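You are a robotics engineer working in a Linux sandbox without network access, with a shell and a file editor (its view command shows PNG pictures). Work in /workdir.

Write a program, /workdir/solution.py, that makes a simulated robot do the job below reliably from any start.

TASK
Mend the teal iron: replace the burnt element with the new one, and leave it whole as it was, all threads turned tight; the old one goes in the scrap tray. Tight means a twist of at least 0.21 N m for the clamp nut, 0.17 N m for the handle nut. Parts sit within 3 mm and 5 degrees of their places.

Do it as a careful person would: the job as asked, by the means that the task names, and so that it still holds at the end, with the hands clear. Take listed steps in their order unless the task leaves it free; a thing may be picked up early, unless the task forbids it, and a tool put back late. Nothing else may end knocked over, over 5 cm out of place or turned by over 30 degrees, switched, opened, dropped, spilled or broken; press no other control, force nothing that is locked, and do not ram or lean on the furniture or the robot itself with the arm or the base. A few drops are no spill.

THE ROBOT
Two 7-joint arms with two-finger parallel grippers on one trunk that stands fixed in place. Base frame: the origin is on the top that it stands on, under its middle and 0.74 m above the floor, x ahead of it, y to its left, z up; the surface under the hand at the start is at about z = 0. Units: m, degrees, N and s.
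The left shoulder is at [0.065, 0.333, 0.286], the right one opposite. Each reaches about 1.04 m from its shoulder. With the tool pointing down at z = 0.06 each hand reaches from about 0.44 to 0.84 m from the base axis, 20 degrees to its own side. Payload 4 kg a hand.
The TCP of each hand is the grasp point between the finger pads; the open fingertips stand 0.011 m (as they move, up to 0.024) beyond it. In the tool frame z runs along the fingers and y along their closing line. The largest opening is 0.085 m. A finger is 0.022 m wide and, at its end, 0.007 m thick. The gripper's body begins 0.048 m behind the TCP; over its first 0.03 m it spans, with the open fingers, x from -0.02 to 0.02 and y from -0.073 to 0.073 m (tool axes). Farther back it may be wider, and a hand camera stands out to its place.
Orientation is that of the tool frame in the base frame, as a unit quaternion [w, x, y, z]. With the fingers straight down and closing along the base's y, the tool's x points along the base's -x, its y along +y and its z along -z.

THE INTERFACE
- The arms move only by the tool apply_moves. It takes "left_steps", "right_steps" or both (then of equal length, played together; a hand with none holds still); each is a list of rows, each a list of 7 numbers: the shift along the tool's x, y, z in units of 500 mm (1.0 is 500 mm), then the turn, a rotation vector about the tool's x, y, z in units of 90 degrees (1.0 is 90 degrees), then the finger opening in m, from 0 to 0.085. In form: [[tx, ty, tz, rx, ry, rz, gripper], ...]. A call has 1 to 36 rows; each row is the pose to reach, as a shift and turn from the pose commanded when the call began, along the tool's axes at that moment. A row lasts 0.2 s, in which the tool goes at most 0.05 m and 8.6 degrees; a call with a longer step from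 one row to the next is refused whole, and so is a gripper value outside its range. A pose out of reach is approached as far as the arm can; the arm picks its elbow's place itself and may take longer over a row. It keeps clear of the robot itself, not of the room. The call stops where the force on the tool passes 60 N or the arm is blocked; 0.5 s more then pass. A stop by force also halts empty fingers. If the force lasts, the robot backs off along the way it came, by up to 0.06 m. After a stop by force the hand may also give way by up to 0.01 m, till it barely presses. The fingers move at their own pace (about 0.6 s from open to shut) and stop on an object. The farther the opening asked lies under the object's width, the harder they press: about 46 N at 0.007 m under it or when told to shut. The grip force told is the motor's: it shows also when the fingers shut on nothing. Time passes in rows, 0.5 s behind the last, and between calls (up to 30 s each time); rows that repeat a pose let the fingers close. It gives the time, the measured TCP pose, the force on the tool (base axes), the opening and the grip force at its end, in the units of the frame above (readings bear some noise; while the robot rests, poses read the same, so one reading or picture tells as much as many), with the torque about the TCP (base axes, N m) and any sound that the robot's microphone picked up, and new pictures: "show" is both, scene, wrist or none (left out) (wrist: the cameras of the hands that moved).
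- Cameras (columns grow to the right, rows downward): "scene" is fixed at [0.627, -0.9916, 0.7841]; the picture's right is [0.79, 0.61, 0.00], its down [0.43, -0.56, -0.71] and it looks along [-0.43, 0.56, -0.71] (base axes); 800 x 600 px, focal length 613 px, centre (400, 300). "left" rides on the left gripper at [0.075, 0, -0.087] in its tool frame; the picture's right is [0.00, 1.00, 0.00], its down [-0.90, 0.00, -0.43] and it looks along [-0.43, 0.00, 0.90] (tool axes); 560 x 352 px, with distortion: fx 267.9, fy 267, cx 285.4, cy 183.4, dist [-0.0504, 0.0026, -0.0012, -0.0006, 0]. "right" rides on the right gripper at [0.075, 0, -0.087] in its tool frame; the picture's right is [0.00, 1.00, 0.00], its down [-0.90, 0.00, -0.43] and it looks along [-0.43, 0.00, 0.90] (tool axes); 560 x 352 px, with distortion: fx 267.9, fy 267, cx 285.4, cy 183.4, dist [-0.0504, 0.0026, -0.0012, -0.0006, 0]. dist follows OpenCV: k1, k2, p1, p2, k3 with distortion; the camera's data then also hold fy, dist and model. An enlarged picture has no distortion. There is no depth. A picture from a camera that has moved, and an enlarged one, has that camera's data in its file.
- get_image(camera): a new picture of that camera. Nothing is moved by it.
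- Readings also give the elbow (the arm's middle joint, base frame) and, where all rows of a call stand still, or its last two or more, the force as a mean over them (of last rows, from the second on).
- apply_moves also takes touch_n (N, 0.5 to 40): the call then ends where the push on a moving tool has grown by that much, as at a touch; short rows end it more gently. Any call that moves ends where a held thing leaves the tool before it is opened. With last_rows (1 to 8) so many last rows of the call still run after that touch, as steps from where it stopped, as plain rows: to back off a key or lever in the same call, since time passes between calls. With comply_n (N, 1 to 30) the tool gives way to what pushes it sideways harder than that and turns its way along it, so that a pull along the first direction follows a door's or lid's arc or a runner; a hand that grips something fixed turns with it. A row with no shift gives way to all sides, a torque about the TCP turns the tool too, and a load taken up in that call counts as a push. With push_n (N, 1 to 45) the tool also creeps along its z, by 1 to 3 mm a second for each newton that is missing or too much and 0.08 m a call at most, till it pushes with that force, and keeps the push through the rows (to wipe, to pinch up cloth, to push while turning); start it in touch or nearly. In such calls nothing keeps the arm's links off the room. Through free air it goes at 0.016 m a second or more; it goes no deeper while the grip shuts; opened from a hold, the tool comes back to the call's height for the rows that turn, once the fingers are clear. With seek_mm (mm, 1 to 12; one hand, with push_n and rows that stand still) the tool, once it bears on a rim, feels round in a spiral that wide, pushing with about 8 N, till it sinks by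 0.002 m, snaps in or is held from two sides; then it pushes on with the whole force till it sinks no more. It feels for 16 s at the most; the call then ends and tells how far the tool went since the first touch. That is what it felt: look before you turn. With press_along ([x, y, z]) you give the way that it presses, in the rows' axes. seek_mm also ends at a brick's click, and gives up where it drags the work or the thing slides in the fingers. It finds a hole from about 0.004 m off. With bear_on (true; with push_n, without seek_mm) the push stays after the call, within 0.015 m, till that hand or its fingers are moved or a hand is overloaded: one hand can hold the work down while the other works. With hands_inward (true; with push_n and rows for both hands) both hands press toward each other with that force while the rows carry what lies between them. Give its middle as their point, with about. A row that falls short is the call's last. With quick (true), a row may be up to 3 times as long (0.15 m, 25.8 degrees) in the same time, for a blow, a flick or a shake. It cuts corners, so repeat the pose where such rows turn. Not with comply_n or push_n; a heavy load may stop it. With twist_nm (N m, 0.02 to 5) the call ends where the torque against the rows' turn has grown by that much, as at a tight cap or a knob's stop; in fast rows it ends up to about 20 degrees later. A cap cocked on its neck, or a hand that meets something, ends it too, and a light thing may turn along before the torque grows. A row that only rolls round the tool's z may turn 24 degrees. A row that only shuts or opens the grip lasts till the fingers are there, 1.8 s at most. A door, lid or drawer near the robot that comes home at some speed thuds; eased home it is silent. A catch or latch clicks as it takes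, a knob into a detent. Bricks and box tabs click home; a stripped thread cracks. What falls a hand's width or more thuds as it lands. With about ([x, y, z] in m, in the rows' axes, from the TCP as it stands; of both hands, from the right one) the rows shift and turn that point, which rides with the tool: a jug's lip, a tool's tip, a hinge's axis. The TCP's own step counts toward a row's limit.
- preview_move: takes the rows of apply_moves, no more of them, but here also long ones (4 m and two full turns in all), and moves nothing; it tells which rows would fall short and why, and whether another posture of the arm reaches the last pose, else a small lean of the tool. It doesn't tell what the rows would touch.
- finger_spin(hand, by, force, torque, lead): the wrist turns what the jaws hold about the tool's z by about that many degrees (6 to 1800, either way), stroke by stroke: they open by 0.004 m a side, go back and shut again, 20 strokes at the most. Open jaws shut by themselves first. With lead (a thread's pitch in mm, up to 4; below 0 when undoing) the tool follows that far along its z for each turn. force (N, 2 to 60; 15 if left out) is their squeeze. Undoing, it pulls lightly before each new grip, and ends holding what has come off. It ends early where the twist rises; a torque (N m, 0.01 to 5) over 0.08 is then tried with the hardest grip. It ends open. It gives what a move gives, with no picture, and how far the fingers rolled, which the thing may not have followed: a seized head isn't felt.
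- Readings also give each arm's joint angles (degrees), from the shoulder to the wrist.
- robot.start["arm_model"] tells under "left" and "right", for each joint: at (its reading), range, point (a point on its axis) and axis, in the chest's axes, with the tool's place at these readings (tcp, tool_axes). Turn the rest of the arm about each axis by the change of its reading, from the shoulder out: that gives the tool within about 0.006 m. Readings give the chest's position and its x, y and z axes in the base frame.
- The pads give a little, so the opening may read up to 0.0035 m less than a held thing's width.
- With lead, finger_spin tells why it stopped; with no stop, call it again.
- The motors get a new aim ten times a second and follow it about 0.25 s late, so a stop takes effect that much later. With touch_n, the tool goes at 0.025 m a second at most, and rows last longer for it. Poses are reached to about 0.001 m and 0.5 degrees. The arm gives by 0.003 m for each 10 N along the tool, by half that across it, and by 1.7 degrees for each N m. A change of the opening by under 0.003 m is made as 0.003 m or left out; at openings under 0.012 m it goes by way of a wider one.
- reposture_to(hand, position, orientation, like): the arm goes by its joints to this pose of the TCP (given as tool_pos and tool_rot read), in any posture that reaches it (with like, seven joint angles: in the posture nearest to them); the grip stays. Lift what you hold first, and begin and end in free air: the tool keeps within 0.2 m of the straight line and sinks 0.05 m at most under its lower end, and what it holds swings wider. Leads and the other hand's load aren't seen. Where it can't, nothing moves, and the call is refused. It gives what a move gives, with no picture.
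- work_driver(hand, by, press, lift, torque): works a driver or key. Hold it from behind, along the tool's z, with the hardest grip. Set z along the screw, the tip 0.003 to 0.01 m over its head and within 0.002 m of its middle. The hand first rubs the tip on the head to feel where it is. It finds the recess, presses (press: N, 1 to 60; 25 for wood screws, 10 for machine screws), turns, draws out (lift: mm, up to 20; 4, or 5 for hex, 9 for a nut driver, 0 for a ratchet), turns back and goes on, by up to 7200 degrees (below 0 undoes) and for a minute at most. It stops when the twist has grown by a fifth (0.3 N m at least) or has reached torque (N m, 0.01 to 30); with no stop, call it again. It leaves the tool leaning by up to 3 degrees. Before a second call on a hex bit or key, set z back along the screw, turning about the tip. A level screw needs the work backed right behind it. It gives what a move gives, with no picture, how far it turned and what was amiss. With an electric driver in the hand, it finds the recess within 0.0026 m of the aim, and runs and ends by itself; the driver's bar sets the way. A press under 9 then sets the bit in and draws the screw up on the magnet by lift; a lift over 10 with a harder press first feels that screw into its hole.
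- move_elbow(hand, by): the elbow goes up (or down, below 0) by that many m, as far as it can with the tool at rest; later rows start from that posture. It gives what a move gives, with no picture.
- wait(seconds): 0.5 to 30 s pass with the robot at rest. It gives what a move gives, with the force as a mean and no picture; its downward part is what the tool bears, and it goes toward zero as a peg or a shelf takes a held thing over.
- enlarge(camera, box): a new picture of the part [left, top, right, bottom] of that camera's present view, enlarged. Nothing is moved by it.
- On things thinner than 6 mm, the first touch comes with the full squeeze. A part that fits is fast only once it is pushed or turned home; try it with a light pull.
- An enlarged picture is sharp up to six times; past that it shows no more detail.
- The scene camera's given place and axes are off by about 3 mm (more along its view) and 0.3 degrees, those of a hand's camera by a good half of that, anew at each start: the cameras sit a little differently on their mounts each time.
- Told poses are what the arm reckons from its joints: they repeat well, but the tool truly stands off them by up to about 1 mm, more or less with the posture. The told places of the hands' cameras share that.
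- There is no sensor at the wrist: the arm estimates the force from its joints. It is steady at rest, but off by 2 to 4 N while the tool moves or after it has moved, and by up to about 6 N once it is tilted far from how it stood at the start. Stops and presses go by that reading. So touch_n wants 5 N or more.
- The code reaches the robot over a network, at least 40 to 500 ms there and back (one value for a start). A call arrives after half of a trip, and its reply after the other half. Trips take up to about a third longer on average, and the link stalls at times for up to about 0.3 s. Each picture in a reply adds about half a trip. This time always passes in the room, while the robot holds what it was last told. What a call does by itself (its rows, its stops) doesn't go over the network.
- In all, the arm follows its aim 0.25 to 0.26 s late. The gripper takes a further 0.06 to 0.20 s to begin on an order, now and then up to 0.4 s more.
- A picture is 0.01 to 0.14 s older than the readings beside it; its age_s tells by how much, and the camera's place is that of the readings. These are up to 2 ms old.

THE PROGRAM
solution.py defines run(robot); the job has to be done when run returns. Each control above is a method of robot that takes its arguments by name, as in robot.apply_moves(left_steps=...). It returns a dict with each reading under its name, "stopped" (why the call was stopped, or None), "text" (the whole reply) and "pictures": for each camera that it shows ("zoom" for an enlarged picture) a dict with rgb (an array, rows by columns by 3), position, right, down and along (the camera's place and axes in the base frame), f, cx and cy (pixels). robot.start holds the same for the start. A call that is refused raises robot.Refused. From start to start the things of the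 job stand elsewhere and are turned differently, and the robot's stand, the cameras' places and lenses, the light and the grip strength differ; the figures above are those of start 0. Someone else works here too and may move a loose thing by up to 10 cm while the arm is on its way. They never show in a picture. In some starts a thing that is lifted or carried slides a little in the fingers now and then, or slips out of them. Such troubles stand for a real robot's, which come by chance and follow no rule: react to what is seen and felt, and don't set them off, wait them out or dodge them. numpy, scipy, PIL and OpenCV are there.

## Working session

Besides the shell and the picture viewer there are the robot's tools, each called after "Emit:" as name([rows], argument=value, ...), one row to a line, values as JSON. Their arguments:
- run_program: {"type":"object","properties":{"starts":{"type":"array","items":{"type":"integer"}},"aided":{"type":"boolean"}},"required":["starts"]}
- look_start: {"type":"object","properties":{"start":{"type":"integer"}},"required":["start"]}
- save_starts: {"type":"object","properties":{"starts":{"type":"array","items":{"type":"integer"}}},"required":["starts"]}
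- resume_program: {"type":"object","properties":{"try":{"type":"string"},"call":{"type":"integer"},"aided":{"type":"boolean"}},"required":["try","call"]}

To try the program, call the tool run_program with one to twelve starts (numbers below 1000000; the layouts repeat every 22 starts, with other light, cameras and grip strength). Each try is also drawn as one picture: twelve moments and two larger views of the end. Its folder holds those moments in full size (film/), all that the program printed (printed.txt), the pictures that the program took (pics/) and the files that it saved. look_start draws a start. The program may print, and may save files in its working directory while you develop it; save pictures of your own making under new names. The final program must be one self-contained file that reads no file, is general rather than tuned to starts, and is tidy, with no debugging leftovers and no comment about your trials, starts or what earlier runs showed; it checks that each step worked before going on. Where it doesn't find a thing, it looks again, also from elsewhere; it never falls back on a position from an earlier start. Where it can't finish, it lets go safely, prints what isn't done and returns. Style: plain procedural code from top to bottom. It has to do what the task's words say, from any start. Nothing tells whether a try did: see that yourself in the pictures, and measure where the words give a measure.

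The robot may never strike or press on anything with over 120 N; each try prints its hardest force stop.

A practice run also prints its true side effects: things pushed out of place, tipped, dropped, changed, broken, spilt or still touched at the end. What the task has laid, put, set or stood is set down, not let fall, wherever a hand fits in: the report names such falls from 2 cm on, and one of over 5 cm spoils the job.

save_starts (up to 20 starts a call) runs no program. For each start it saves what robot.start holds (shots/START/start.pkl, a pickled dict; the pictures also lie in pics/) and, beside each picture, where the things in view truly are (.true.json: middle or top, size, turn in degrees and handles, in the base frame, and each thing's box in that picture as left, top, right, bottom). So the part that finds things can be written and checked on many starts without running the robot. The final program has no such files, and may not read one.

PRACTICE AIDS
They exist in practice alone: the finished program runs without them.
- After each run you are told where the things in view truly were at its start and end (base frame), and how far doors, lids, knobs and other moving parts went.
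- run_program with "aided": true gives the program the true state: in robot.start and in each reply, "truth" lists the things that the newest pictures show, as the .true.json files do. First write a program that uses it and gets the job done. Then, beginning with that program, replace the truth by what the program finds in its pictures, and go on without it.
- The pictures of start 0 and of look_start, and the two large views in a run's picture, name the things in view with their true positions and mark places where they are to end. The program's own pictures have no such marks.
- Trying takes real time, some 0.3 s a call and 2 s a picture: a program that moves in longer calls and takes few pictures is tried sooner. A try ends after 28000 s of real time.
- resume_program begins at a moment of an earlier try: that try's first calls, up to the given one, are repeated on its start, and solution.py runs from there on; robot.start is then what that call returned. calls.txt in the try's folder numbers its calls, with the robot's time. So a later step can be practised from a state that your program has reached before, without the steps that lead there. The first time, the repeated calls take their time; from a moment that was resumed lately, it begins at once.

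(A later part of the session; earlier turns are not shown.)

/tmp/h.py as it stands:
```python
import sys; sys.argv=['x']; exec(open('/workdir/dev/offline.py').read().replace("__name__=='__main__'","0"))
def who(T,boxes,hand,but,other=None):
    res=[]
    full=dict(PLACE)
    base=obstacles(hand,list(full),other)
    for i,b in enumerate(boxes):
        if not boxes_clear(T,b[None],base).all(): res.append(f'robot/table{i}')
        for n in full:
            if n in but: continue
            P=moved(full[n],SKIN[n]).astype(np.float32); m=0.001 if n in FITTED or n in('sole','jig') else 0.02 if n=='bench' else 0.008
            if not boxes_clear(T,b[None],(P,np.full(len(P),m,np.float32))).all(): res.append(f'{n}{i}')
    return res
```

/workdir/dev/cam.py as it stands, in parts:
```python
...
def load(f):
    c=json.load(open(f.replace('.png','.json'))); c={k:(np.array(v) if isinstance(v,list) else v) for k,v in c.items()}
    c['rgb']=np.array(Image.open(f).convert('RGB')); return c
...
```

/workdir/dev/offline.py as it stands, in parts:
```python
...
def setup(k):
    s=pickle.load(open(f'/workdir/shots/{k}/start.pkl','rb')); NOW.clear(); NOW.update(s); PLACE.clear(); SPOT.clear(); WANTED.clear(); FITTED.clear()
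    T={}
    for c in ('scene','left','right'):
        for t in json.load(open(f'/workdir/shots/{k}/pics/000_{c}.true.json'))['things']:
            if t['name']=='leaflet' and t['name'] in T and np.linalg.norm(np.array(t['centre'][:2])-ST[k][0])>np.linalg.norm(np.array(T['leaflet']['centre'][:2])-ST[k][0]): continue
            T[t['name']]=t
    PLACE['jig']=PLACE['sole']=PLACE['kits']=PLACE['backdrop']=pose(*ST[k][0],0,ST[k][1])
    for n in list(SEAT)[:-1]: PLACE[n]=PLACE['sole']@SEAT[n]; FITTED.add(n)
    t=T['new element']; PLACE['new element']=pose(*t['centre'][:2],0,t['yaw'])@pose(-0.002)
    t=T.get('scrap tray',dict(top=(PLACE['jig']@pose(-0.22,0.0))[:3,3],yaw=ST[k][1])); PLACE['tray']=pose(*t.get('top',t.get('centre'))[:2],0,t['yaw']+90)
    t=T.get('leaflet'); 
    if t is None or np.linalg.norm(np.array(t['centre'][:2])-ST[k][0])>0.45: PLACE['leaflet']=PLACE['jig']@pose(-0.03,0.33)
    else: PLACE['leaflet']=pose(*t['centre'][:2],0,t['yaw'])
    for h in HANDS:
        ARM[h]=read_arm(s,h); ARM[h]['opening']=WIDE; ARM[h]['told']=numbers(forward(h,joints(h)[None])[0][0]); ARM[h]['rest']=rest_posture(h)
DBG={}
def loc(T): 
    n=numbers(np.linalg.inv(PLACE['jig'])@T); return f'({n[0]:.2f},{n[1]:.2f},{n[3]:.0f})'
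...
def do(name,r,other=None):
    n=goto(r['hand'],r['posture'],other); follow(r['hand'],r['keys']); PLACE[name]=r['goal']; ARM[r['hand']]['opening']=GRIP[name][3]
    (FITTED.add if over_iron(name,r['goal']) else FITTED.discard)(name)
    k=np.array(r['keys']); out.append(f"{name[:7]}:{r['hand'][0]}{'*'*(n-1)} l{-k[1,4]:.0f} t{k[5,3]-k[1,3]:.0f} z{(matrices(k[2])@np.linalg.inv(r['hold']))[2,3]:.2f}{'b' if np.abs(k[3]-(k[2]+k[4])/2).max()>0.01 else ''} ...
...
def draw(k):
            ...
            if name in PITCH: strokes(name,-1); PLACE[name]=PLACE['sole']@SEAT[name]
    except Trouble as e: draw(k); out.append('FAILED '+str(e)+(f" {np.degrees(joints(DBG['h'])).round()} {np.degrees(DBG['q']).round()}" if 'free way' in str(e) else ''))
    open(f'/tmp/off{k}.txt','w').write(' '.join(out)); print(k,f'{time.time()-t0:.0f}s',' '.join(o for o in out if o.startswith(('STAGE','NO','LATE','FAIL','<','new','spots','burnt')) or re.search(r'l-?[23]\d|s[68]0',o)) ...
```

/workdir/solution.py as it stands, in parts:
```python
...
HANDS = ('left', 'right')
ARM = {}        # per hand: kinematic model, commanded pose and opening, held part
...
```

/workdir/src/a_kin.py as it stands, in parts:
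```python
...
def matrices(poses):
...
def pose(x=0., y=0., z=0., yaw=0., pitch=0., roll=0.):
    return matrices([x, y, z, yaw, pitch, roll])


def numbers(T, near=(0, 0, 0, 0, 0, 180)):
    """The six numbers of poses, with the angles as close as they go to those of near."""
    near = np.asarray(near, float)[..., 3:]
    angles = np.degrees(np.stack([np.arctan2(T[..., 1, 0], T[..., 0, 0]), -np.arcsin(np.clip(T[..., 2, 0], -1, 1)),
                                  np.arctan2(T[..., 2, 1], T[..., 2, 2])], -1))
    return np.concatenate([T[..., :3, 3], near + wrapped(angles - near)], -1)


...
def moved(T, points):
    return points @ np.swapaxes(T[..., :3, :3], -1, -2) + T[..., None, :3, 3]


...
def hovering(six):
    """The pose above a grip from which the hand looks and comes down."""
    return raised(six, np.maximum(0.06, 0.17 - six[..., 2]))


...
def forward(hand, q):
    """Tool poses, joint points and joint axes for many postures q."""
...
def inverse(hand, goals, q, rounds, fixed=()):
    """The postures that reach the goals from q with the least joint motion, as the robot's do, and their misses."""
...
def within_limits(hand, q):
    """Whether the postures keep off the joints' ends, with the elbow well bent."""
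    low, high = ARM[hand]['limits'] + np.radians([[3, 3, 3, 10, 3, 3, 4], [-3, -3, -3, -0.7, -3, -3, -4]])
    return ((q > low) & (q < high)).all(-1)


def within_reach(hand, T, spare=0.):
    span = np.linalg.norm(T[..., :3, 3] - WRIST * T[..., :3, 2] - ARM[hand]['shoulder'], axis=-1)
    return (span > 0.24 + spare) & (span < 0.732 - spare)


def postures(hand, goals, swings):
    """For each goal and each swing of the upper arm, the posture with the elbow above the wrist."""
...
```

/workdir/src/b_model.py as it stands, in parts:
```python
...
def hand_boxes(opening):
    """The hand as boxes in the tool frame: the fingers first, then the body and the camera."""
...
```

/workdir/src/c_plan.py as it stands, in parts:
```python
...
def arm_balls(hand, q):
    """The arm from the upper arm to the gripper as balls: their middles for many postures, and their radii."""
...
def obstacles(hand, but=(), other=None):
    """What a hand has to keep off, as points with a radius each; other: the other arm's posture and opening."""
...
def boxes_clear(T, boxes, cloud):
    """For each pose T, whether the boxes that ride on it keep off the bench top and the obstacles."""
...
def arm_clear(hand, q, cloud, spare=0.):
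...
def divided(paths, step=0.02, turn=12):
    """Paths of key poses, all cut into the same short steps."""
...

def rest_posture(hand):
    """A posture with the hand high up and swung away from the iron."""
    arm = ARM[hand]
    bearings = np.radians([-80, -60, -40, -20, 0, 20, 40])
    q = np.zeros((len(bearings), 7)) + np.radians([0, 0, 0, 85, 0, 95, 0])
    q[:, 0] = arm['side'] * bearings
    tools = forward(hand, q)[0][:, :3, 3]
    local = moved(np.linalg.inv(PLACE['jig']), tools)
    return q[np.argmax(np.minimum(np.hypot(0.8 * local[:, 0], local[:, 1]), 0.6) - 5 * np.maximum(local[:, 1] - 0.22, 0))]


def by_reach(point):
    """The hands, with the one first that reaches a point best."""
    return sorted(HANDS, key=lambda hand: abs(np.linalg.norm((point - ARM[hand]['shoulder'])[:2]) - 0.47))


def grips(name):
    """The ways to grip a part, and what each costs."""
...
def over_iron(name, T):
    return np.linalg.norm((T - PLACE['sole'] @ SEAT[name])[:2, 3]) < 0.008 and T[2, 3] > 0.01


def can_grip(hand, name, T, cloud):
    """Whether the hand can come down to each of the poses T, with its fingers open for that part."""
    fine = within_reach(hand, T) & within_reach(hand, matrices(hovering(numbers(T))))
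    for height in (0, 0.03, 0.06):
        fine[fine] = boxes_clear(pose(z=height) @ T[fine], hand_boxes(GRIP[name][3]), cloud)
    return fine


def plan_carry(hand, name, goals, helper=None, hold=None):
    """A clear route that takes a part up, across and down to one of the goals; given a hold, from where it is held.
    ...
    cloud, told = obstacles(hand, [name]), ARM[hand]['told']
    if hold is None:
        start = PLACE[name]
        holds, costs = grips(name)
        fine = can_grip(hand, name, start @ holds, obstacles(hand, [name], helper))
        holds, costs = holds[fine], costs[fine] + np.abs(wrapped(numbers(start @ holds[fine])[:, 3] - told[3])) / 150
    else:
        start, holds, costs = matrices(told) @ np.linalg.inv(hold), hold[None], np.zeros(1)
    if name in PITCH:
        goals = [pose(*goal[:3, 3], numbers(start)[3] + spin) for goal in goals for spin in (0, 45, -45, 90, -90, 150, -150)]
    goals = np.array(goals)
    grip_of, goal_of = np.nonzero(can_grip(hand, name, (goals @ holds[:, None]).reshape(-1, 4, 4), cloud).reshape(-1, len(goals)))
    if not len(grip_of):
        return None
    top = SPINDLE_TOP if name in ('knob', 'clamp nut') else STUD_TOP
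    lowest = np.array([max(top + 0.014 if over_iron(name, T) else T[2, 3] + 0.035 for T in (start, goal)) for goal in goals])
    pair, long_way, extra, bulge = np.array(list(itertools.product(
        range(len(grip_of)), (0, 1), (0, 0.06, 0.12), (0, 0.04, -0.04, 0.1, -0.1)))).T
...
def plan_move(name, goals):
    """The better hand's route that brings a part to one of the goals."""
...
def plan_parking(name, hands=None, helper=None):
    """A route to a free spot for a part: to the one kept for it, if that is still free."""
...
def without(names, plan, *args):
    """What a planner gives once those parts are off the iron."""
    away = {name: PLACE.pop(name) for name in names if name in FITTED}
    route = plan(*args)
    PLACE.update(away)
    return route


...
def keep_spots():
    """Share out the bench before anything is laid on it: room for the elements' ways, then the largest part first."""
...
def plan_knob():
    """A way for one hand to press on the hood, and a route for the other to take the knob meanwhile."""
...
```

View /workdir/start0/pics/000_scene.png

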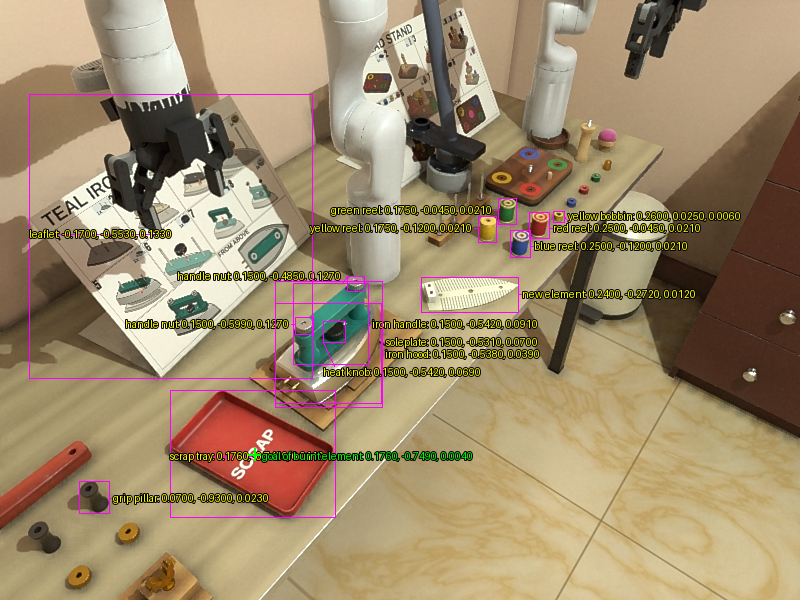

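```bash
cd /workdir; cat dev/lib.py; cat dev/cam.py; cat mk.sh; cat mont.py; cat dev/omap.py | head -30; ls runs
```

```text
import numpy as np, pickle, time, json
from scipy.spatial.transform import Rotation as Rot
np.set_printoptions(precision=4,suppress=True,linewidth=200)
S={}; Z=np.array([0,0,1.])
def log(*a):
    with open('log.txt','a') as f: print(*a,file=f)
def init(robot):
    S['robot']=robot; S['r']=dict(robot.start); S['grip']={}; S['cmd']={}; S['n']=0; S['truth']={}
    for h in ('left','right'):
        S['grip'][h]=min(0.085,robot.start[h+'_gripper_width']) if robot.start[h+'_grasp_force']<3 else 0.0
        S['cmd'][h]=pose(h)
def call(name,quiet=False,**k):
    try: r=getattr(S['robot'],name)(**k)
    except S['robot'].Refused as e:
        log('REFUSED',name,e); raise
    S['r'].update(r); S['n']+=1
    if not quiet and name not in('enlarge','get_image'):
        ks={a:b for a,b in k.items() if 'steps' not in a}
        h=k.get('hand') or ('left' if 'left_steps' in k else 'right')
        extra=[l for l in r['text'].split('\n') if not l.startswith(("left_","right_","time","chest","left joints","right joints","stop"))]
        R=S['r']
        log(f"{S['n']} [{R['time']:.1f}] {h[0]} {name[:6]} {ks or ''} p{R[h+'_tool_pos']} F{R[h+'_wrist_force']} T{R[h+'_ft_torque']} w{R[h+'_gripper_width']} g{R[h+'_grasp_force']} q{[round(x) for x in R[h+'_joint angles']]} {(r['stopped'] or '')[:110]} {extra or ''}")
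        if r['stopped'] or name!='apply_moves' and name!='wait' or 'push_n' in k or 'out of reach' in r['text']: S['cmd'][h]=pose(h)
    return r
def pose(h):
    w,x,y,z=S['r'][h+'_tool_rot']
    return np.array(S['r'][h+'_tool_pos']),Rot.from_quat([x,y,z,w]).as_matrix()
def Rz(a): return Rot.from_euler('z',a,degrees=True).as_matrix()
def Ry(a): return Rot.from_euler('y',a,degrees=True).as_matrix()
def Rx(a): return Rot.from_euler('x',a,degrees=True).as_matrix()
def down(yaw,lean=0,side=0):
    return Rz(yaw)@np.diag([1.,-1,-1])@Ry(lean)@Rx(side)
def rows_to(p0,R0,way,grip,step=0.04,turn=8):
    rows=[];pa,Ra=p0,R0
    for p,R in way:
        rv=Rot.from_matrix(Ra.T@R).as_rotvec()
        n=int(max(1,np.ceil(np.linalg.norm(p-pa)/step),np.ceil(np.degrees(np.linalg.norm(rv))/turn)))
        for i in range(1,n+1):
            rows.append((pa+(p-pa)*i/n,Ra@Rot.from_rotvec(rv*i/n).as_matrix()))
        pa,Ra=p,R
    return rows
def play(h,rows,**k):
    r=None
    while rows:
        p0,R0=S['cmd'][h]; part=rows[:36]; rows=rows[36:]
        steps=[[*map(float,R0.T@(p-p0)/0.5),*map(float,np.degrees(Rot.from_matrix(R0.T@R).as_rotvec())/90),float(g)] for p,R,g in part]
        S['cmd'][h]=part[-1][:2]; S['grip'][h]=part[-1][2]
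        r=call('apply_moves',**{h+'_steps':steps},**k)
        if 'out of reach' in r['text'] or (r['stopped'] and not ('touch_n' in k or 'twist_nm' in k or 'push_n' in k)): raise RuntimeError(r['text'][-300:])
        if r is None or r['stopped']: return r
    return r
def go(h,*way,grip=None,step=0.04,turn=8,hold=0,**k):
    if grip is not None: S['grip'][h]=grip
    rows=rows_to(*S['cmd'][h],[(np.array(p,float),R) for p,R in way],grip,step,turn); rows+=[rows[-1]]*hold
    return play(h,[(p,R,S['grip'][h]) for p,R in rows],**k)
def shift(h,d,**k):
    p,R=S['cmd'][h]; return go(h,(p+np.array(d),R),**k)
def grip(h,g,n=1,**k):
    return play(h,[(*S['cmd'][h],g)]*n,**k)
def truth(names=(),cam='scene'):
    r=call('get_image',camera=cam)
    T=[t for t in r.get('truth',[]) if 'centre' in t]
    for t in T:
        if any(n in t['name'] for n in names): log('   truth',*t.values())
    return T
def campose(h):
    p,R=pose(h)
    return p+R@np.array([0.075,0,-0.087]),R@np.array([[0,1,0],[-0.903,0,-0.43],[-0.43,0,0.903]]).T
def zoom(cam,P,half):
    if cam=='scene':
        c=S.get('scene')
        if c is None: c=S['scene']=call('get_image',camera='scene')['pictures']['scene']
        o=c['position'];A=np.array([c['right'],c['down'],c['along']]).T;f,cx,cy=c['f'],c['cx'],c['cy'];W,H=800,600
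    else:
        o,A=campose(cam);f,cx,cy=268,283,180;W,H=560,352
    v=A.T@(np.array(P)-o);u=cx+f*v[0]/v[2];w=cy+f*v[1]/v[2]
    hw=min(W/2,max(W/12,f*half/v[2]));hh=hw*H/W
    u=np.clip(u,hw,W-hw);w=np.clip(w,hh,H-hh)
    return call('enlarge',camera=cam,box=[int(u-hw),int(w-hh),int(u+hw),int(w+hh)])
def view(h,P,yaw,dist,lean=0,**k):
    R=down(yaw,lean); al=R@np.array([-0.43,0,0.903])
    return go(h,(np.array(P)-al*dist-R@np.array([0.075,0,-0.087]),R),**k)
def frame(c,yaw):
    c=np.array([*c[:2],0.]); u=Rz(yaw)[:,0]; v=Rz(yaw)[:,1]
    return lambda a,b,z:c+a*u+b*v+z*Z
def yaw_of(h):
    R=S['cmd'][h][1]; return np.degrees(np.arctan2(R[1,0],R[0,0]))
def roll(p,a,b,g,dz=0,per=23.5):
    n=int(np.ceil(abs(b-a)/per)); return [(p+Z*dz*i/n,down(a+(b-a)*i/n),g) for i in range(1,n+1)]
def lower(h,z,**k):
    p,R=S['cmd'][h]
    if p[2]>z+0.008: go(h,((p[0],p[1],z+0.008),R))
    return go(h,((p[0],p[1],z-0.006),R),touch_n=6,step=0.002,**k)
import numpy as np, json, cv2
from PIL import Image
np.set_printoptions(precision=4,suppress=True,linewidth=200)
def load(f):
    c=json.load(open(f.replace('.png','.json'))); c={k:(np.array(v) if isinstance(v,list) else v) for k,v in c.items()}
    c['rgb']=np.array(Image.open(f).convert('RGB')); return c
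def ray(c,u,v): return c['along']+c['right']*(u-c['cx'])/c['f']+c['down']*(v-c['cy'])/c['f']
def hit(c,u,v,n,d):
    r=ray(c,u,v); return c['position']+r*(d-np.dot(n,c['position']))/np.dot(n,r)
def proj(c,P):
    d=np.asarray(P)-c['position']; z=d@c['along']; x=d@c['right']/z; y=d@c['down']/z
    if 'dist' in c:
        k1,k2,p1,p2,k3=c['dist']; r=x*x+y*y; s=1+k1*r+k2*r*r
        x,y=x*s+2*p1*x*y+p2*(r+2*x*x),y*s+p1*(r+2*y*y)+2*p2*x*y
    return np.stack([c['cx']+c['f']*x,c['cy']+c.get('fy',c['f'])*y],-1)
def ortho(c,o,yaw,z,ur,vr,res):
    a=np.radians(yaw);U=np.array([np.cos(a),np.sin(a),0]);V=np.array([-np.sin(a),np.cos(a),0])
    us=np.arange(ur[0],ur[1],res);vs=np.arange(vr[1],vr[0],-res)
    P=np.array([o[0],o[1],z])+us[None,:,None]*U+vs[:,None,None]*V
    m=proj(c,P).astype(np.float32)
    m[(P-c['position'])@c['along']<0.01]=-5
    return cv2.remap(c['rgb'],m[...,0]-.5,m[...,1]-.5,cv2.INTER_LINEAR)
def grid(im,ur,vr,res,step):
    im=im.copy()
    for u in np.arange(np.ceil(ur[0]/step)*step,ur[1],step):
        x=int(round((u-ur[0])/res)); im[::4,min(x,im.shape[1]-1)]=(255,0,255); cv2.putText(im,f'{u*1000:.0f}',(x+2,12),0,0.4,(0,0,255))
    for v in np.arange(np.ceil(vr[0]/step)*step,vr[1],step):
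        y=int(round((vr[1]-v)/res)); im[min(y,im.shape[0]-1),::4]=(255,0,255); cv2.putText(im,f'{v*1000:.0f}',(2,y-2),0,0.4,(0,0,255))
    return im
#!/bin/sh
cat /workdir/dev/lib.py - > /workdir/solution.py
import sys
from PIL import Image, ImageDraw
out=sys.argv[1]; n=int(sys.argv[2]); w=int(sys.argv[3]); fs=sys.argv[4:]
ims=[Image.open(f).convert('RGB') for f in fs]
h=max(int(w*i.height/i.width) for i in ims)
W=Image.new('RGB',(n*w,h*((len(ims)+n-1)//n)))
for j,i in enumerate(ims):
    W.paste(i.resize((w,int(w*i.height/i.width)),Image.LANCZOS),((j%n)*w,(j//n)*h))
    ImageDraw.Draw(W).text(((j%n)*w+3,(j//n)*h+3),fs[j].split('/')[-1],fill=(255,0,255))
W.save(out)
import sys; sys.path.insert(0,'dev')
from cam import *
ST={**{k:((0.15,-0.542),90) for k in (0,6,10,13,15,16,17)},**{k:((0.4893,-0.2775),135) for k in (1,3,4,5,7,11,14,21)},**{k:((0.2,-0.342),90) for k in (2,8,9)},**{k:((0.2,-0.292),90) for k in (12,19,20)},18:((0.2,-0.242),90)}
if __name__=='__main__':
    ims=[]
    for k in map(int,sys.argv[1:]):
        c=load(f'shots/{k}/pics/000_scene.png'); o,y=ST[k]
        ur,vr=(-0.5,0.55),(-0.25,0.35)
        im=grid(ortho(c,o,y,0.0,ur,vr,0.0014),ur,vr,0.0014,0.1); cv2.putText(im,str(k),(20,60),0,1.2,(255,0,0),2); ims.append(im)
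    while len(ims)%2: ims.append(ims[0]*0)
    Image.fromarray(np.vstack([np.hstack(ims[i:i+2]) for i in range(0,len(ims),2)])).save('pics/m.png')
003_start4
004_start3
005_start3
006_start3
007_start3
008_start3
009_start1
009_start18
009_start20
009_start4
009_start5
009_start7
010_start4
010_start5
010_start7
011_start4
011_start5
011_start7
012_start4
013_start4
014_start4
015_start4
016_start4
017_start4
018_start4
019_start4
020_start4
021_start4
022_start4
023_start4
024_start4
025_start4
026_start2
027_start2
```

```bash
cd /workdir; export OMP_NUM_THREADS=1; (python dev/offline.py 0 6 > /tmp/o1.txt 2>&1 &) ; python dev/offline.py 2 8; sleep 20; cat /tmp/o1.txt; cat /tmp/off0.txt; echo; cat /tmp/off2.txt
```

```text
2 37s spots 27s rear nu:l l24 t0 z0.15(-0.09,-0.13,0) FAILED no way to hold the hood down
8 10s FAILED no spot to lay the plate
0 23s spots 5s FAILED no free way for the left arm [20.  0.  0. 85.  0. 95.  0.] [ 83.  67.  50.  54. -94.  70. -89.]
spots 5s [rear  r l-0 s240] rear nu:r l-0 t0 z0.15(-0.26,0.21,0) [front r l-0 s240] front n:r l-0 t0 z0.15(-0.31,-0.08,0) handle:r l-0 t0 z0.15(-0.23,0.14,0) FAILED no free way for the left arm [20.  0.  0. 85.  0. 95.  0.] [ 83.  67.  50.  54. -94.  70. -89.]
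spots 27s [rear  r l-9 s120] rear nu:l l24 t0 z0.15(-0.09,-0.13,0) [front l l-0 s180] front n:l l-0 t-45 z0.15(0.17,0.01,-45) handle:l l-0 t0 z0.15(0.04,-0.12,0) FAILED no way to hold the hood down
```

```bash
cd /workdir; export OMP_NUM_THREADS=1; cat > /tmp/d1.py <<'E'
exec(open('/tmp/h.py').read())
setup(0); out=[]
keep_spots()
for name in list(SEAT)[:3]:
    do(name,plan_parking(name))
p,r=plan_knob()
print(p,r['keys'],np.degrees(r['posture']))
h='left'
print('rest',np.degrees(ARM['right']['rest']))
q=p['posture']
m,s=arm_balls(h,q[None])
for other in (None,(r['posture'],0.05)):
    pts,rad=obstacles(h,other=other)
    g=np.linalg.norm(m[0][:,None]-pts,axis=2)-rad-s[:,None]
    print(np.c_[m[0],g.min(1),pts[g.argmin(1)]])
pickle.dump((dict(PLACE),set(FITTED),dict(SPOT),dict(NOW),{h:dict(ARM[h]) for h in HANDS},list(WANTED)),open('/tmp/st0.pkl','wb'))
E
python /tmp/d1.py
```

```text
{'hand': 'left', 'keys': [array([  0.221,  -0.457,   0.142,  60.   ,  45.   , 180.   ]), array([  0.189,  -0.512,   0.078,  60.   ,  45.   , 180.   ])], 'opening': 0, 'posture': array([ 1.455,  1.171,  0.873,  0.948, -1.638,  1.227, -1.547])} [[  0.15   -0.542   0.17  210.      0.    180.   ]
 [  0.15   -0.542   0.087 210.      0.    180.   ]
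 [  0.15   -0.542   0.111 210.      0.    180.   ]
 [  0.225  -0.597   0.111 210.      0.    180.   ]
 [  0.3    -0.652   0.111 210.      0.    180.   ]
 [  0.3    -0.652   0.025 210.      0.    180.   ]
 [  0.3    -0.652   0.17  210.      0.    180.   ]] [-67.279   1.723   0.    134.436   0.003  43.845 -82.71 ]
rest [40.  0.  0. 85.  0. 95.  0.]
[[ 0.083  0.186  0.345  0.047  0.064  0.333  0.286]
 [ 0.089  0.137  0.365  0.075  0.015  0.02   0.367]
 [ 0.095  0.089  0.385  0.042  0.025  0.01   0.387]
 [ 0.101  0.041  0.405  0.018  0.025  0.01   0.406]
 [ 0.107 -0.008  0.425  0.018  0.025 -0.011  0.426]
 [ 0.113 -0.056  0.445  0.016  0.025 -0.011  0.446]
 [ 0.144 -0.086  0.433  0.042  0.237 -0.083  0.454]
 [ 0.175 -0.116  0.421  0.025  0.237 -0.083  0.454]
 [ 0.206 -0.146  0.409  0.02   0.263 -0.102  0.414]
 [ 0.237 -0.177  0.397  0.028  0.263 -0.102  0.414]
 [ 0.268 -0.207  0.385  0.017  0.318 -0.167  0.414]
 [ 0.299 -0.237  0.373  0.027  0.323 -0.173  0.414]
 [ 0.33  -0.267  0.36   0.042  0.323 -0.173  0.414]
 [ 0.318 -0.288  0.336  0.089  0.323 -0.173  0.414]
 [ 0.305 -0.31   0.311  0.122  0.323 -0.173  0.414]
 [ 0.293 -0.331  0.286  0.134  0.055 -0.331  0.286]
 [ 0.281 -0.353  0.262  0.123  0.055 -0.331  0.265]
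 [ 0.268 -0.374  0.237  0.113  0.056 -0.33   0.224]]
[[ 0.083  0.186  0.345  0.047  0.064  0.333  0.286]
 [ 0.089  0.137  0.365  0.075  0.015  0.02   0.367]
 [ 0.095  0.089  0.385  0.042  0.025  0.01   0.387]
 [ 0.101  0.041  0.405  0.018  0.025  0.01   0.406]
 [ 0.107 -0.008  0.425  0.018  0.025 -0.011  0.426]
 [ 0.113 -0.056  0.445  0.016  0.025 -0.011  0.446]
 [ 0.144 -0.086  0.433  0.083  0.025 -0.011  0.426]
 [ 0.175 -0.116  0.421  0.125  0.025 -0.011  0.426]
 [ 0.206 -0.146  0.409  0.132  0.057 -0.336  0.443]
 [ 0.237 -0.177  0.397  0.133  0.057 -0.336  0.443]
 [ 0.268 -0.207  0.385  0.143  0.057 -0.336  0.443]
 [ 0.299 -0.237  0.373  0.159  0.057 -0.336  0.443]
 [ 0.33  -0.267  0.36   0.169  0.057 -0.336  0.443]
 [ 0.318 -0.288  0.336  0.167  0.055 -0.331  0.286]
 [ 0.305 -0.31   0.311  0.149  0.055 -0.331  0.286]
 [ 0.293 -0.331  0.286  0.134  0.055 -0.331  0.286]
 [ 0.281 -0.353  0.262  0.123  0.055 -0.331  0.265]
 [ 0.268 -0.374  0.237  0.1    0.188 -0.5    0.25 ]]
```

```bash
cd /workdir; export OMP_NUM_THREADS=1; python - <<'E'
s=open('src/c_plan.py').read()
old=s[s.index("def rest_posture"):s.index("def by_reach")]
new='''def rest_posture(hand):
    """A posture with the hand high up, away from the iron, the wall and the other arm's way to the iron."""
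    bearings = np.radians(np.arange(-80, 50, 10))
    q = np.zeros((len(bearings), 7)) + np.radians([0, 0, 0, 85, 0, 95, 0])
    q[:, 0] = ARM[hand]['side'] * bearings
    tools = forward(hand, q)[0][:, :3, 3]
    local = moved(np.linalg.inv(PLACE['jig']), tools)
    way = np.linspace(ARM[OTHER[hand]]['shoulder'], PLACE['jig'][:3, 3] + [0.15, 0, 0], 20)
    room = np.minimum(np.hypot(0.8 * local[:, 0], local[:, 1]), 1.6 * cKDTree(way[:, :2]).query(tools[:, :2])[0])
    return q[np.argmax(np.minimum(room, 0.6) - 5 * np.maximum(local[:, 1] - 0.22, 0))]


'''
s=s.replace(old,new); open('src/c_plan.py','w').write(s)
E
cat > /tmp/d2.py <<'E'
exec(open('/tmp/h.py').read())
for k in (0,1,2,12,18):
    setup(k); print(k,[ (np.degrees(ARM[h]['rest'][0]).round(),forward(h,ARM[h]['rest'][None])[0][0,:3,3].round(2)) for h in HANDS])
E
python /tmp/d2.py
cat > /tmp/d3.py <<'E'
exec(open('/tmp/h.py').read())
setup(2); out=[]
keep_spots()
for name in list(SEAT)[:3]:
    do(name,plan_parking(name))
pickle.dump((dict(PLACE),set(FITTED),dict(SPOT),dict(NOW),{h:dict(ARM[h]) for h in HANDS},list(WANTED)),open('/tmp/st2.pkl','wb'))
print(out); draw(2)
E
python /tmp/d3.py
```

```text
Traceback (most recent call last):
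  File "/tmp/d2.py", line 3, in <module>
    setup(k); print(k,[ (np.degrees(ARM[h]['rest'][0]).round(),forward(h,ARM[h]['rest'][None])[0][0,:3,3].round(2)) for h in HANDS])
    ~~~~~^^^
  File "<string>", line 21, in setup
  File "c_plan", line 138, in rest_posture
KeyError: 'right'
Traceback (most recent call last):
  File "/tmp/d3.py", line 2, in <module>
    setup(2); out=[]
    ~~~~~^^^
  File "<string>", line 21, in setup
  File "c_plan", line 138, in rest_posture
KeyError: 'right'
```

View /tmp/plan02.png

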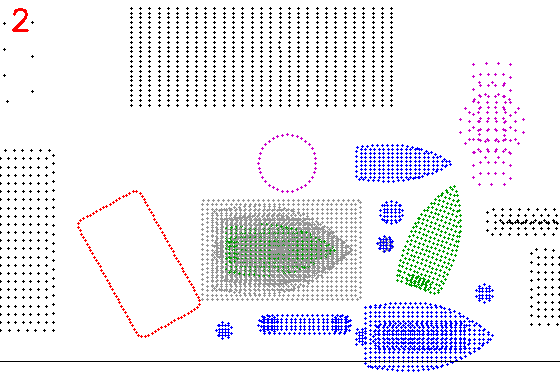

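```bash
cd /workdir; export OMP_NUM_THREADS=1; python - <<'E'
s=open('dev/offline.py').read()
s=s.replace("; ARM[h]['rest']=rest_posture(h)\n","\n    for h in HANDS: ARM[h]['rest']=rest_posture(h)\n"); open('dev/offline.py','w').write(s)
E
python /tmp/d2.py; python /tmp/d3.py
cat >> /tmp/h.py <<'E'
def restore(f):
    a=pickle.load(open(f,'rb'))
    for g,v in zip((PLACE,FITTED,SPOT,NOW,ARM),a): g.clear(); g.update(v)
    WANTED[:]=a[5]
E
cat > /tmp/d4.py <<'E'
exec(open('/tmp/h.py').read())
restore('/tmp/st2.pkl')
_fc=first_clear
for hand in HANDS:
    r=plan_parking('knob',[hand]); print(hand, r and (r['keys'][[1,5]],np.degrees(r['posture'])))
_pp=plan_parking
def plan_parking(*a):
    r=_pp(*a); print('park',a[1],len(a)>2 and np.degrees(a[2][0]).round(),len(a)>2 and numbers(np.linalg.inv(PLACE['sole'])@forward(OTHER[a[1][0]],a[2][0][None])[0][0]),bool(r)); return r
try: print(plan_knob())
except Trouble as e: print(e)
E
python /tmp/d4.py
```

```text
0 [(np.float64(20.0), array([0.35, 0.22, 0.42])), (np.float64(20.0), array([ 0.35, -0.22,  0.42]))]
1 [(np.float64(-20.0), array([0.35, 0.44, 0.42])), (np.float64(-20.0), array([ 0.35, -0.44,  0.42]))]
2 [(np.float64(-10.0), array([0.37, 0.38, 0.42])), (np.float64(-80.0), array([ 0.12, -0.64,  0.42]))]
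12 [(np.float64(-20.0), array([0.35, 0.44, 0.42])), (np.float64(-80.0), array([ 0.12, -0.64,  0.42]))]
18 [(np.float64(-40.0), array([0.3 , 0.53, 0.42])), (np.float64(-80.0), array([ 0.12, -0.64,  0.42]))]
['rear nu:l l24 t0 z0.15(-0.09,-0.13,0)', 'front n:l l-0 t-45 z0.15(0.17,0.01,-45)', 'handle:l l-0 t0 z0.15(0.04,-0.12,0)']
left (array([[  0.2  ,  -0.342,   0.087, -30.   ,   0.   , 180.   ],
       [  0.14 ,  -0.162,   0.025, -30.   ,   0.   , 180.   ]]), array([ 78.114,  62.179,   0.   ,  28.332,   0.001,  89.492, -48.123]))
right None
park ['left'] False False True
park ['left'] [-66.  38.  -3. 132. -22.  53.  -7.] [  -0.047    0.       0.09  -180.      45.     180.   ] False
park ['left'] [-84.  50. -25. 125.  -7.  57. 156.] [ -0.052   0.      0.088   0.    -55.    180.   ] False
park ['left'] [ -52.   54.   22.  122.  -31.   75. -166.] [ -0.054  -0.      0.086   0.    -62.    180.   ] False
park ['left'] [-62.  30.  -3. 138. -23.  46. -10.] [  -0.043   -0.       0.091 -180.      36.     180.   ] False
park ['left'] [-65.  53. -46. 125.  10.  52. -49.] [   0.014   -0.039    0.078 -150.      45.     180.   ] False
park ['left'] [-59.  53. -46. 122.  13.  57. -47.] [   0.015   -0.04     0.078 -140.      45.     180.   ] False
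park ['left'] [-53.  54. -47. 120.  15.  61. -46.] [   0.016   -0.041    0.078 -130.      45.     180.   ] False
park ['left'] [-63.  45. -25. 124.  -6.  54. -27.] [  -0.031   -0.037    0.078 -160.      45.     180.   ] False
park ['right'] False False False
no way to hold the hood down
```

```bash
cd /workdir; export OMP_NUM_THREADS=1; sed -i 's/np.radians(\[0, 0, 0, 85, 0, 95, 0\])/np.radians([0, 0, 0, 55, 0, 100, 0])/' src/c_plan.py
cat > /tmp/d4.py <<'E'
exec(open('/tmp/h.py').read())
restore('/tmp/st2.pkl')
q=np.radians([-66,38,-3,132,-22,53,-7]); other=(q,0.024)
holds,costs=grips('knob'); T=PLACE['knob']@holds
fine=can_grip('left','knob',T,obstacles('left',['knob'],other)); print(fine.reshape(12,7)*1)
print(within_reach('left',T).reshape(12,7)*1)
print(within_reach('left',matrices(hovering(numbers(T)))).reshape(12,7)*1)
for k in (0,1,2,42,43,44): print(k,[who(pose(z=z)@T[[k]],hand_boxes(0.05),'left',['knob'],other) for z in (0,0.03,0.06)])
print(numbers(np.linalg.inv(PLACE['sole'])@SPOT['knob']))
E
python /tmp/d4.py
```

```text
[[1 0 1 0 1 0 1]
 [0 0 0 0 0 0 0]
 [0 0 0 0 0 0 0]
 [0 0 0 0 0 0 0]
 [0 0 0 0 0 0 0]
 [0 0 0 0 0 0 0]
 [0 0 0 0 0 1 0]
 [0 0 0 0 0 0 0]
 [0 0 0 0 0 0 0]
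 [0 0 0 0 0 0 0]
 [0 0 0 0 0 0 0]
 [0 0 0 0 0 0 0]]
[[1 1 1 0 1 0 1]
 [1 1 1 0 1 0 1]
 [1 1 1 0 1 0 1]
 [1 1 1 1 1 0 1]
 [1 1 1 1 1 1 0]
 [1 1 1 1 0 1 0]
 [1 1 1 1 0 1 0]
 [1 1 1 1 0 1 0]
 [1 1 1 1 0 1 0]
 [1 1 1 1 1 1 0]
 [1 1 1 1 1 0 1]
 [1 1 1 0 1 0 1]]
[[1 0 1 0 1 0 1]
 [1 0 1 0 1 0 1]
 [1 0 1 0 1 0 1]
 [1 1 1 0 1 0 1]
 [1 1 1 1 0 1 0]
 [1 1 0 1 0 1 0]
 [1 1 0 1 0 1 0]
 [1 1 0 1 0 1 0]
 [1 1 0 1 0 1 0]
 [1 1 1 1 0 1 0]
 [1 1 1 0 1 0 1]
 [1 0 1 0 1 0 1]]
0 [[], [], []]
1 [['robot/table8'], [], []]
2 [[], [], []]
42 [['robot/table9', 'robot/table10'], ['robot/table9'], []]
43 [['robot/table9'], ['robot/table9'], []]
44 [['robot/table9', 'robot/table10', 'robot/table11'], ['robot/table9'], ['robot/table9']]
[0.18 0.06 0.   0.   0.   0.  ]
```

```bash
cd /workdir; export OMP_NUM_THREADS=1; cat >> /tmp/d4.py <<'E'
a=numbers(T[0]); print(a, np.degrees(ARM['left']['limits']))
for key in (hovering(a),a):
    Q=postures('left',matrices([key]),(0,-25,25,-50,50)); Q,m=inverse('left',matrices([key]*5),Q,3); print(np.degrees(Q).round(),m,within_limits('left',Q))
    print([ (arm_clear('left',x[None],obstacles('left',['knob'])),arm_clear('left',x[None],obstacles('left',['knob'],other))) for x in Q])
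print(plan_carry('left','knob',[SPOT['knob']],other))
E
python /tmp/d4.py | tail -16
```

```text
[0.18 0.06 0.   0.   0.   0.  ]
[  0.2    -0.342   0.087  90.      0.    180.   ] [[-175. -126. -175.    2. -175. -117. -175.]
 [ 175.  126.  175.  145.  175.  117.  175.]]
[[  78.   62.   -0.   28.    0.   89. -168.]
 [  73.   64.  -25.   28.   22.   91. -174.]
 [  84.   62.   25.   29.  -22.   91. -162.]
 [  69.   67.  -50.   27.   45.   94. -180.]
 [  89.   65.   50.   30.  -44.   94. -156.]] [0. 0. 0. 0. 0.] [ True False  True False  True]
[(np.True_, np.True_), (np.True_, np.True_), (np.True_, np.True_), (np.True_, np.True_), (np.False_, np.False_)]
[[  78.   65.    0.   38.    0.   77. -168.]
 [  71.   67.  -25.   38.   23.   79. -177.]
 [  85.   65.   25.   39.  -23.   79. -159.]
 [  66.   71.  -50.   37.   47.   84.  176.]
 [  91.   69.   50.   40.  -46.   84. -152.]] [0. 0. 0. 0. 0.] [ True False  True False  True]
[(np.True_, np.True_), (np.True_, np.True_), (np.True_, np.True_), (np.True_, np.True_), (np.False_, np.False_)]
None
```

```bash
cd /workdir; export OMP_NUM_THREADS=1; python - <<'E'
s=open('src/c_plan.py').read()
s=s.replace("""    if name in PITCH:
        goals = [pose""","""    if name in PITCH or name == 'knob' and not over_iron(name, goals[0]):
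        goals = [pose""")
open('src/c_plan.py','w').write(s)
E
(python dev/offline.py 0 6 10 13 15 16 17 > /tmp/o1.txt 2>&1 &) ; python dev/offline.py 2 8 20 9; sleep 30; cat /tmp/o1.txt; python mont.py pics/m.png 2 560 /tmp/plan06.png /tmp/plan08.png
```

```text
2 56s spots 29s rear nu:l l24 t0 z0.15(-0.09,-0.13,0) <hold r (-0.05,0.00,-180) l-45 o0.024> burnt e:r l-24 t-61 z0.15(-0.23,-0.02,-61) LATE STAGE new ele:r l-0 t-130 z0.15b(-0.19,0.13,-60) new ele:r l42 t60 z0.15
8 7s FAILED no spot to lay the plate
20 41s spots 18s <hold r (-0.05,-0.00,-180) l-45 o0.024> [clamp l l-0 s80] burnt e:r l-30 t-74 z0.15(-0.22,-0.02,-74) new ele:r l30 t-76 z0.15 FAILED no way back clamp nut
9 40s spots 29s rear nu:l l-24 t0 z0.15b(0.11,0.20,0) <hold r (-0.05,0.00,-180) l-45 o0.024> burnt e:r l-24 t85 z0.15b(-0.21,-0.02,85) new ele:r l42 t9 z0.15 rear nu:l* l-24 t0 z0.15b
0 14s spots 5s <hold l (0.03,-0.04,-40) l-45 o0> burnt e:r l-18 t-81 z0.15(-0.21,-0.02,-81) new ele:r l42 t42 z0.15
6 46s NO STAGING spots 30s <hold l (0.03,-0.04,-40) l-45 o0> burnt e:r l-18 t-78 z0.15(-0.23,0.07,-78) LATE STAGE new ele:l** l-13 t202 z0.04(0.25,-0.07,0) new ele:r l30 t0 z0.15
10 16s spots 5s <hold l (0.03,-0.04,-40) l-45 o0> burnt e:r l-18 t82 z0.15(-0.24,0.01,82) new ele:r l42 t7 z0.15
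13 16s spots 7s <hold l (0.03,-0.04,-40) l-45 o0> burnt e:r l-18 t68 z0.15(-0.22,0.03,68) new ele:r l42 t44 z0.15
15 13s spots 5s <hold l (0.03,-0.04,-40) l-45 o0> burnt e:r l-18 t86 z0.15(-0.25,-0.04,86) new ele:r l12 t-119 z0.15b
16 21s STAGE new ele:r l-26 t53 z0.15b(-0.14,0.15,-20) spots 9s <hold l (0.03,-0.04,-40) l-45 o0> burnt e:r l-18 t112 z0.15(-0.26,-0.00,112) new ele:r l12 t20 z0.15
17 13s spots 5s <hold l (0.03,-0.04,-40) l-45 o0> burnt e:r l-18 t-75 z0.15(-0.23,0.01,-75) new ele:r l-24 t11 z0.15
```

View /workdir/pics/m.png

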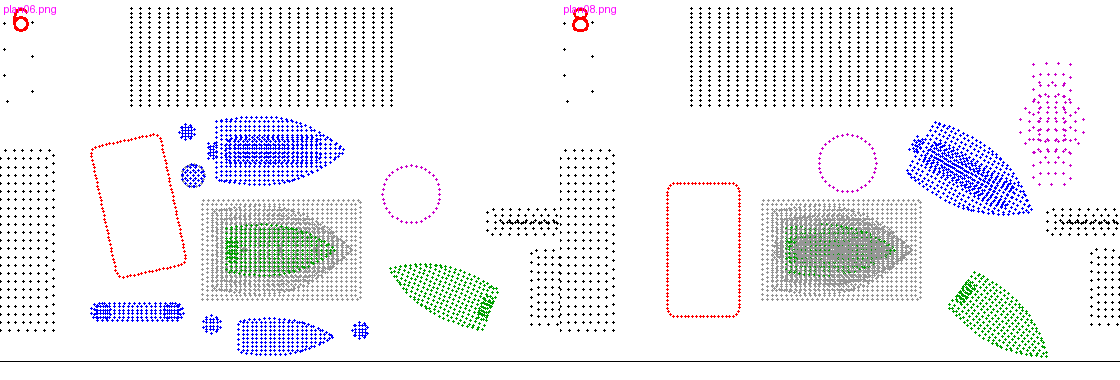

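```bash
cd /workdir; export OMP_NUM_THREADS=1; cat /tmp/off20.txt; echo; python - <<'E'
s=open('dev/offline.py').read()
s=s.replace("except Trouble as e: draw(k);","except Trouble as e: draw(k); pickle.dump((dict(PLACE),set(FITTED),dict(SPOT),dict(NOW),{h:dict(ARM[h]) for h in HANDS},list(WANTED)),open(f'/tmp/st{k}.pkl','wb'));")
open('dev/offline.py','w').write(s)
E
(python dev/offline.py 20 &) ; python dev/offline.py 8
cat > /tmp/d5.py <<'E'
exec(open('/tmp/h.py').read())
restore('/tmp/st8.pkl')
_pc=plan_carry
def plan_carry(h,n,g,*a):
    r=_pc(h,n,g,*a); print(h,loc(g[0]),bool(r)); return r
without(list(SEAT)[:6],plan_parking,'plate')
E
python /tmp/d5.py; sleep 30
```

```text
spots 18s [rear  l l4 s100] rear nu:l* l14 t0 z0.15(-0.10,-0.12,0) [front l l-0 s240] front n:l l-0 t0 z0.15b(0.09,0.19,0) handle:l** l-0 t0 z0.15b(0.14,0.14,0) <hold r (-0.05,-0.00,-180) l-45 o0.024> knob:l l-0 t-90 z0.09b(0.17,0.08,-90) hood:l l-0 t90 z0.15(0.32,-0.09,90) [clamp l l-0 s80] clamp n:l l-0 t-45 z0.09(0.17,0.19,-45) plate:l* l-0 t0 z0.15(0.00,-0.14,0) burnt e:r l-30 t-74 z0.15(-0.22,-0.02,-74) new ele:r l30 t-76 z0.15 plate:l l-0 t0 z0.15 FAILED no way back clamp nut
8 9s FAILED no spot to lay the plate
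left (0.02,-0.14,0) False
left (0.23,0.01,0) False
left (0.05,-0.15,30) False
left (0.21,0.01,-30) False
left (0.05,-0.15,-30) False
left (0.26,0.01,0) False
left (0.02,-0.14,-180) False
left (0.25,0.00,-30) False
left (0.12,-0.15,-30) False
left (0.02,-0.15,30) False
left (0.28,-0.01,-30) False
left (0.20,0.12,-30) False
left (0.31,-0.02,-30) False
left (0.29,0.00,0) False
left (0.03,-0.14,150) False
20 40s spots 17s <hold r (-0.05,-0.00,-180) l-45 o0.024> [clamp l l-0 s80] burnt e:r l-30 t-74 z0.15(-0.22,-0.02,-74) new ele:r l30 t-76 z0.15 FAILED no way back clamp nut
```

```bash
cd /workdir; export OMP_NUM_THREADS=1; cat >> /tmp/h.py <<'E'
def first_clear_dbg(hand, paths, opening, cloud, start=None, also=None):
    import collections
    paths = np.asarray(paths, float); C=collections.Counter()
    boxes = hand_boxes(opening); swings = (0, -25, 25, -50, 50) if start is None else (0,)
    hopeful = np.flatnonzero(within_reach(hand, matrices(paths)).all(1)); print('paths',len(paths),'hopeful',len(hopeful)); hopeful=hopeful[:600]
    if not len(hopeful): return
    T = matrices(divided(paths[hopeful])); q = postures(hand, T[:, 0], swings) if start is None else np.tile(start, (len(T), 1))
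    s1, s2, track = np.ones(len(q), bool), np.ones(len(q), bool), []
    for goals in np.repeat(T, len(swings), axis=0).transpose(1, 0, 2, 3):
        q, miss = inverse(hand, goals, q, 2); s1 &= (miss < 0.004); s2&= within_limits(hand, q); track.append(q)
    tracks = np.stack(track, 1).reshape(len(T), len(swings), -1, 7)
    for number, poses, ways, f1,f2 in zip(hopeful, T, tracks, s1.reshape(len(T), -1), s2.reshape(len(T), -1)):
        fine=f1&f2
        if not f1.any(): C['miss']+=1
        elif not fine.any(): C['limits']+=1
        elif also and not also(number): C['part']+=1
        elif not boxes_clear(poses, boxes, cloud).all(): C['hand']+=1
        elif not any(arm_clear(hand, w[::2], cloud) for w in ways[fine]): C['arm']+=1
        else: C['ok/spare']+=1
    print(hand,C,np.unique(paths[hopeful][:,1,3:5].round(),axis=0).tolist()[:12])
E
cat > /tmp/d5.py <<'E'
exec(open('/tmp/h.py').read())
restore('/tmp/st8.pkl'); first_clear=first_clear_dbg
without(list(SEAT)[:6],plan_carry,'left','plate',[PLACE['jig']@pose(0.02,-0.14)])
restore('/tmp/st20.pkl')
plan_move('clamp nut',[PLACE['sole']@SEAT['clamp nut']@pose(z=0.007)])
E
python /tmp/d5.py
```

```text
paths 15 hopeful 3
left Counter({'hand': 3}) [[270.0, -5.0]]
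paths 375 hopeful 370
left Counter({'limits': 135, 'hand': 102, 'arm': 70, 'part': 63}) [[-15.0, -6.0], [-15.0, 0.0], [15.0, -14.0], [15.0, -6.0]]
```

```bash
cd /workdir; ls runs/026_start2 runs/027_start2; cut -c1-260 runs/026_start2/log.txt | head -60; cat solution.py | sed -n '/^def run/,$p' | head -50
```

```text
runs/026_start2:
calls.txt
film
film.png
log.txt
pics
printed.txt
solution.py

runs/027_start2:
calls.txt
film
film.png
log.txt
pics
printed.txt
solution.py
7 [45.2] l apply_  p[0.1996, -0.2848, 0.2197] F[-0.2, 2.2, 1.3] T[-0.28, 0.22, 0.15] w0.0 g34.2 q[81, 49, 11, 48, -9, 84, -73]  
def run(robot):
    init(robot)
    for h in HANDS: ARM[h]=read_arm(robot.start,h)
    def quat(R): x,y,z,w=Rot.from_matrix(R).as_quat(); return [w,x,y,z]
    def rp(h,p,R,sw):
        T=np.eye(4);T[:3,:3]=R;T[:3,3]=p
        q,ok=postures(h,T[None],(sw,)); like=np.degrees(q[0]).round(1).tolist()
        t=S['r']['time']
        try: r=call('reposture_to',hand=h,position=list(p),orientation=quat(R),like=like); print(h,ok,'dt',round(r['time']-t,1),like,r[h+'_joint angles'],r['stopped'])
        except robot.Refused as e: print('refused',e)
    rp('right',(0.25,-0.75,0.35),down(180),0)
    rp('right',(0.25,-0.75,0.35),down(180),-30)
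    rp('right',(0.25,-0.75,0.35),down(180),30)
    rp('right',(0.25,-0.75,0.35),down(300),0)
    rp('right',(0.25,-0.75,0.35),down(300),-15)
    h='right'
    for by in (0.1,-0.03,0.1):
        t=S['r']['time'];r=call('move_elbow',hand=h,by=by); print('elbow',by,round(r['time']-t,1),r[h+'_joint angles'],r[h+'_elbow'],r[h+'_tool_pos'],r['stopped'])
    rp('left',(0.2,-0.285,0.22),down(0),0)
    rp('left',(0.2,-0.285,0.22),down(0),-30)
    h='left'
    for by in (0.1,-0.03,0.1):
        t=S['r']['time'];r=call('move_elbow',hand=h,by=by); print('elbow',by,round(r['time']-t,1),r[h+'_joint angles'],r[h+'_elbow'],r[h+'_tool_pos'],r['stopped'])
    p0,R0=S['cmd'][h]
    def pv(way):
        steps=[[*map(float,R0.T@(np.array(p)-p0)/0.5),*map(float,np.degrees(Rot.from_matrix(R0.T@R).as_rotvec())/90),0.04] for p,R in way]
        r=robot.preview_move(left_steps=steps); print(r['text'][:500])
    pv([((0.2,-0.285,0.147),down(0)),((0.2,-0.285,0.147),down(90)),((0.2,-0.285,0.147),down(170))])
    pv([((0.2,-0.285,0.147),down(0)),((0.2,-0.285,0.147),down(-90)),((0.2,-0.285,0.147),down(-170))])
    pv([((0.2,-0.33,0.147),down(0)),((0.17,-0.33,0.147),down(0)),((0.15,-0.33,0.147),down(0)),((0.13,-0.33,0.147),down(0)),((0.11,-0.33,0.147),down(0)),((0.2,-0.40,0.147),down(0))])
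    pv([((0.22,-0.33,0.147),down(0)),((0.22,-0.33,0.147),down(-90)),((0.22,-0.33,0.147),down(-178)),((0.21,-0.33,0.147),down(-178)),((0.2,-0.33,0.147),down(-178)),((0.19,-0.33,0.147),down(-178)),((0.18,-0.33,0.147),down(-178))])
```

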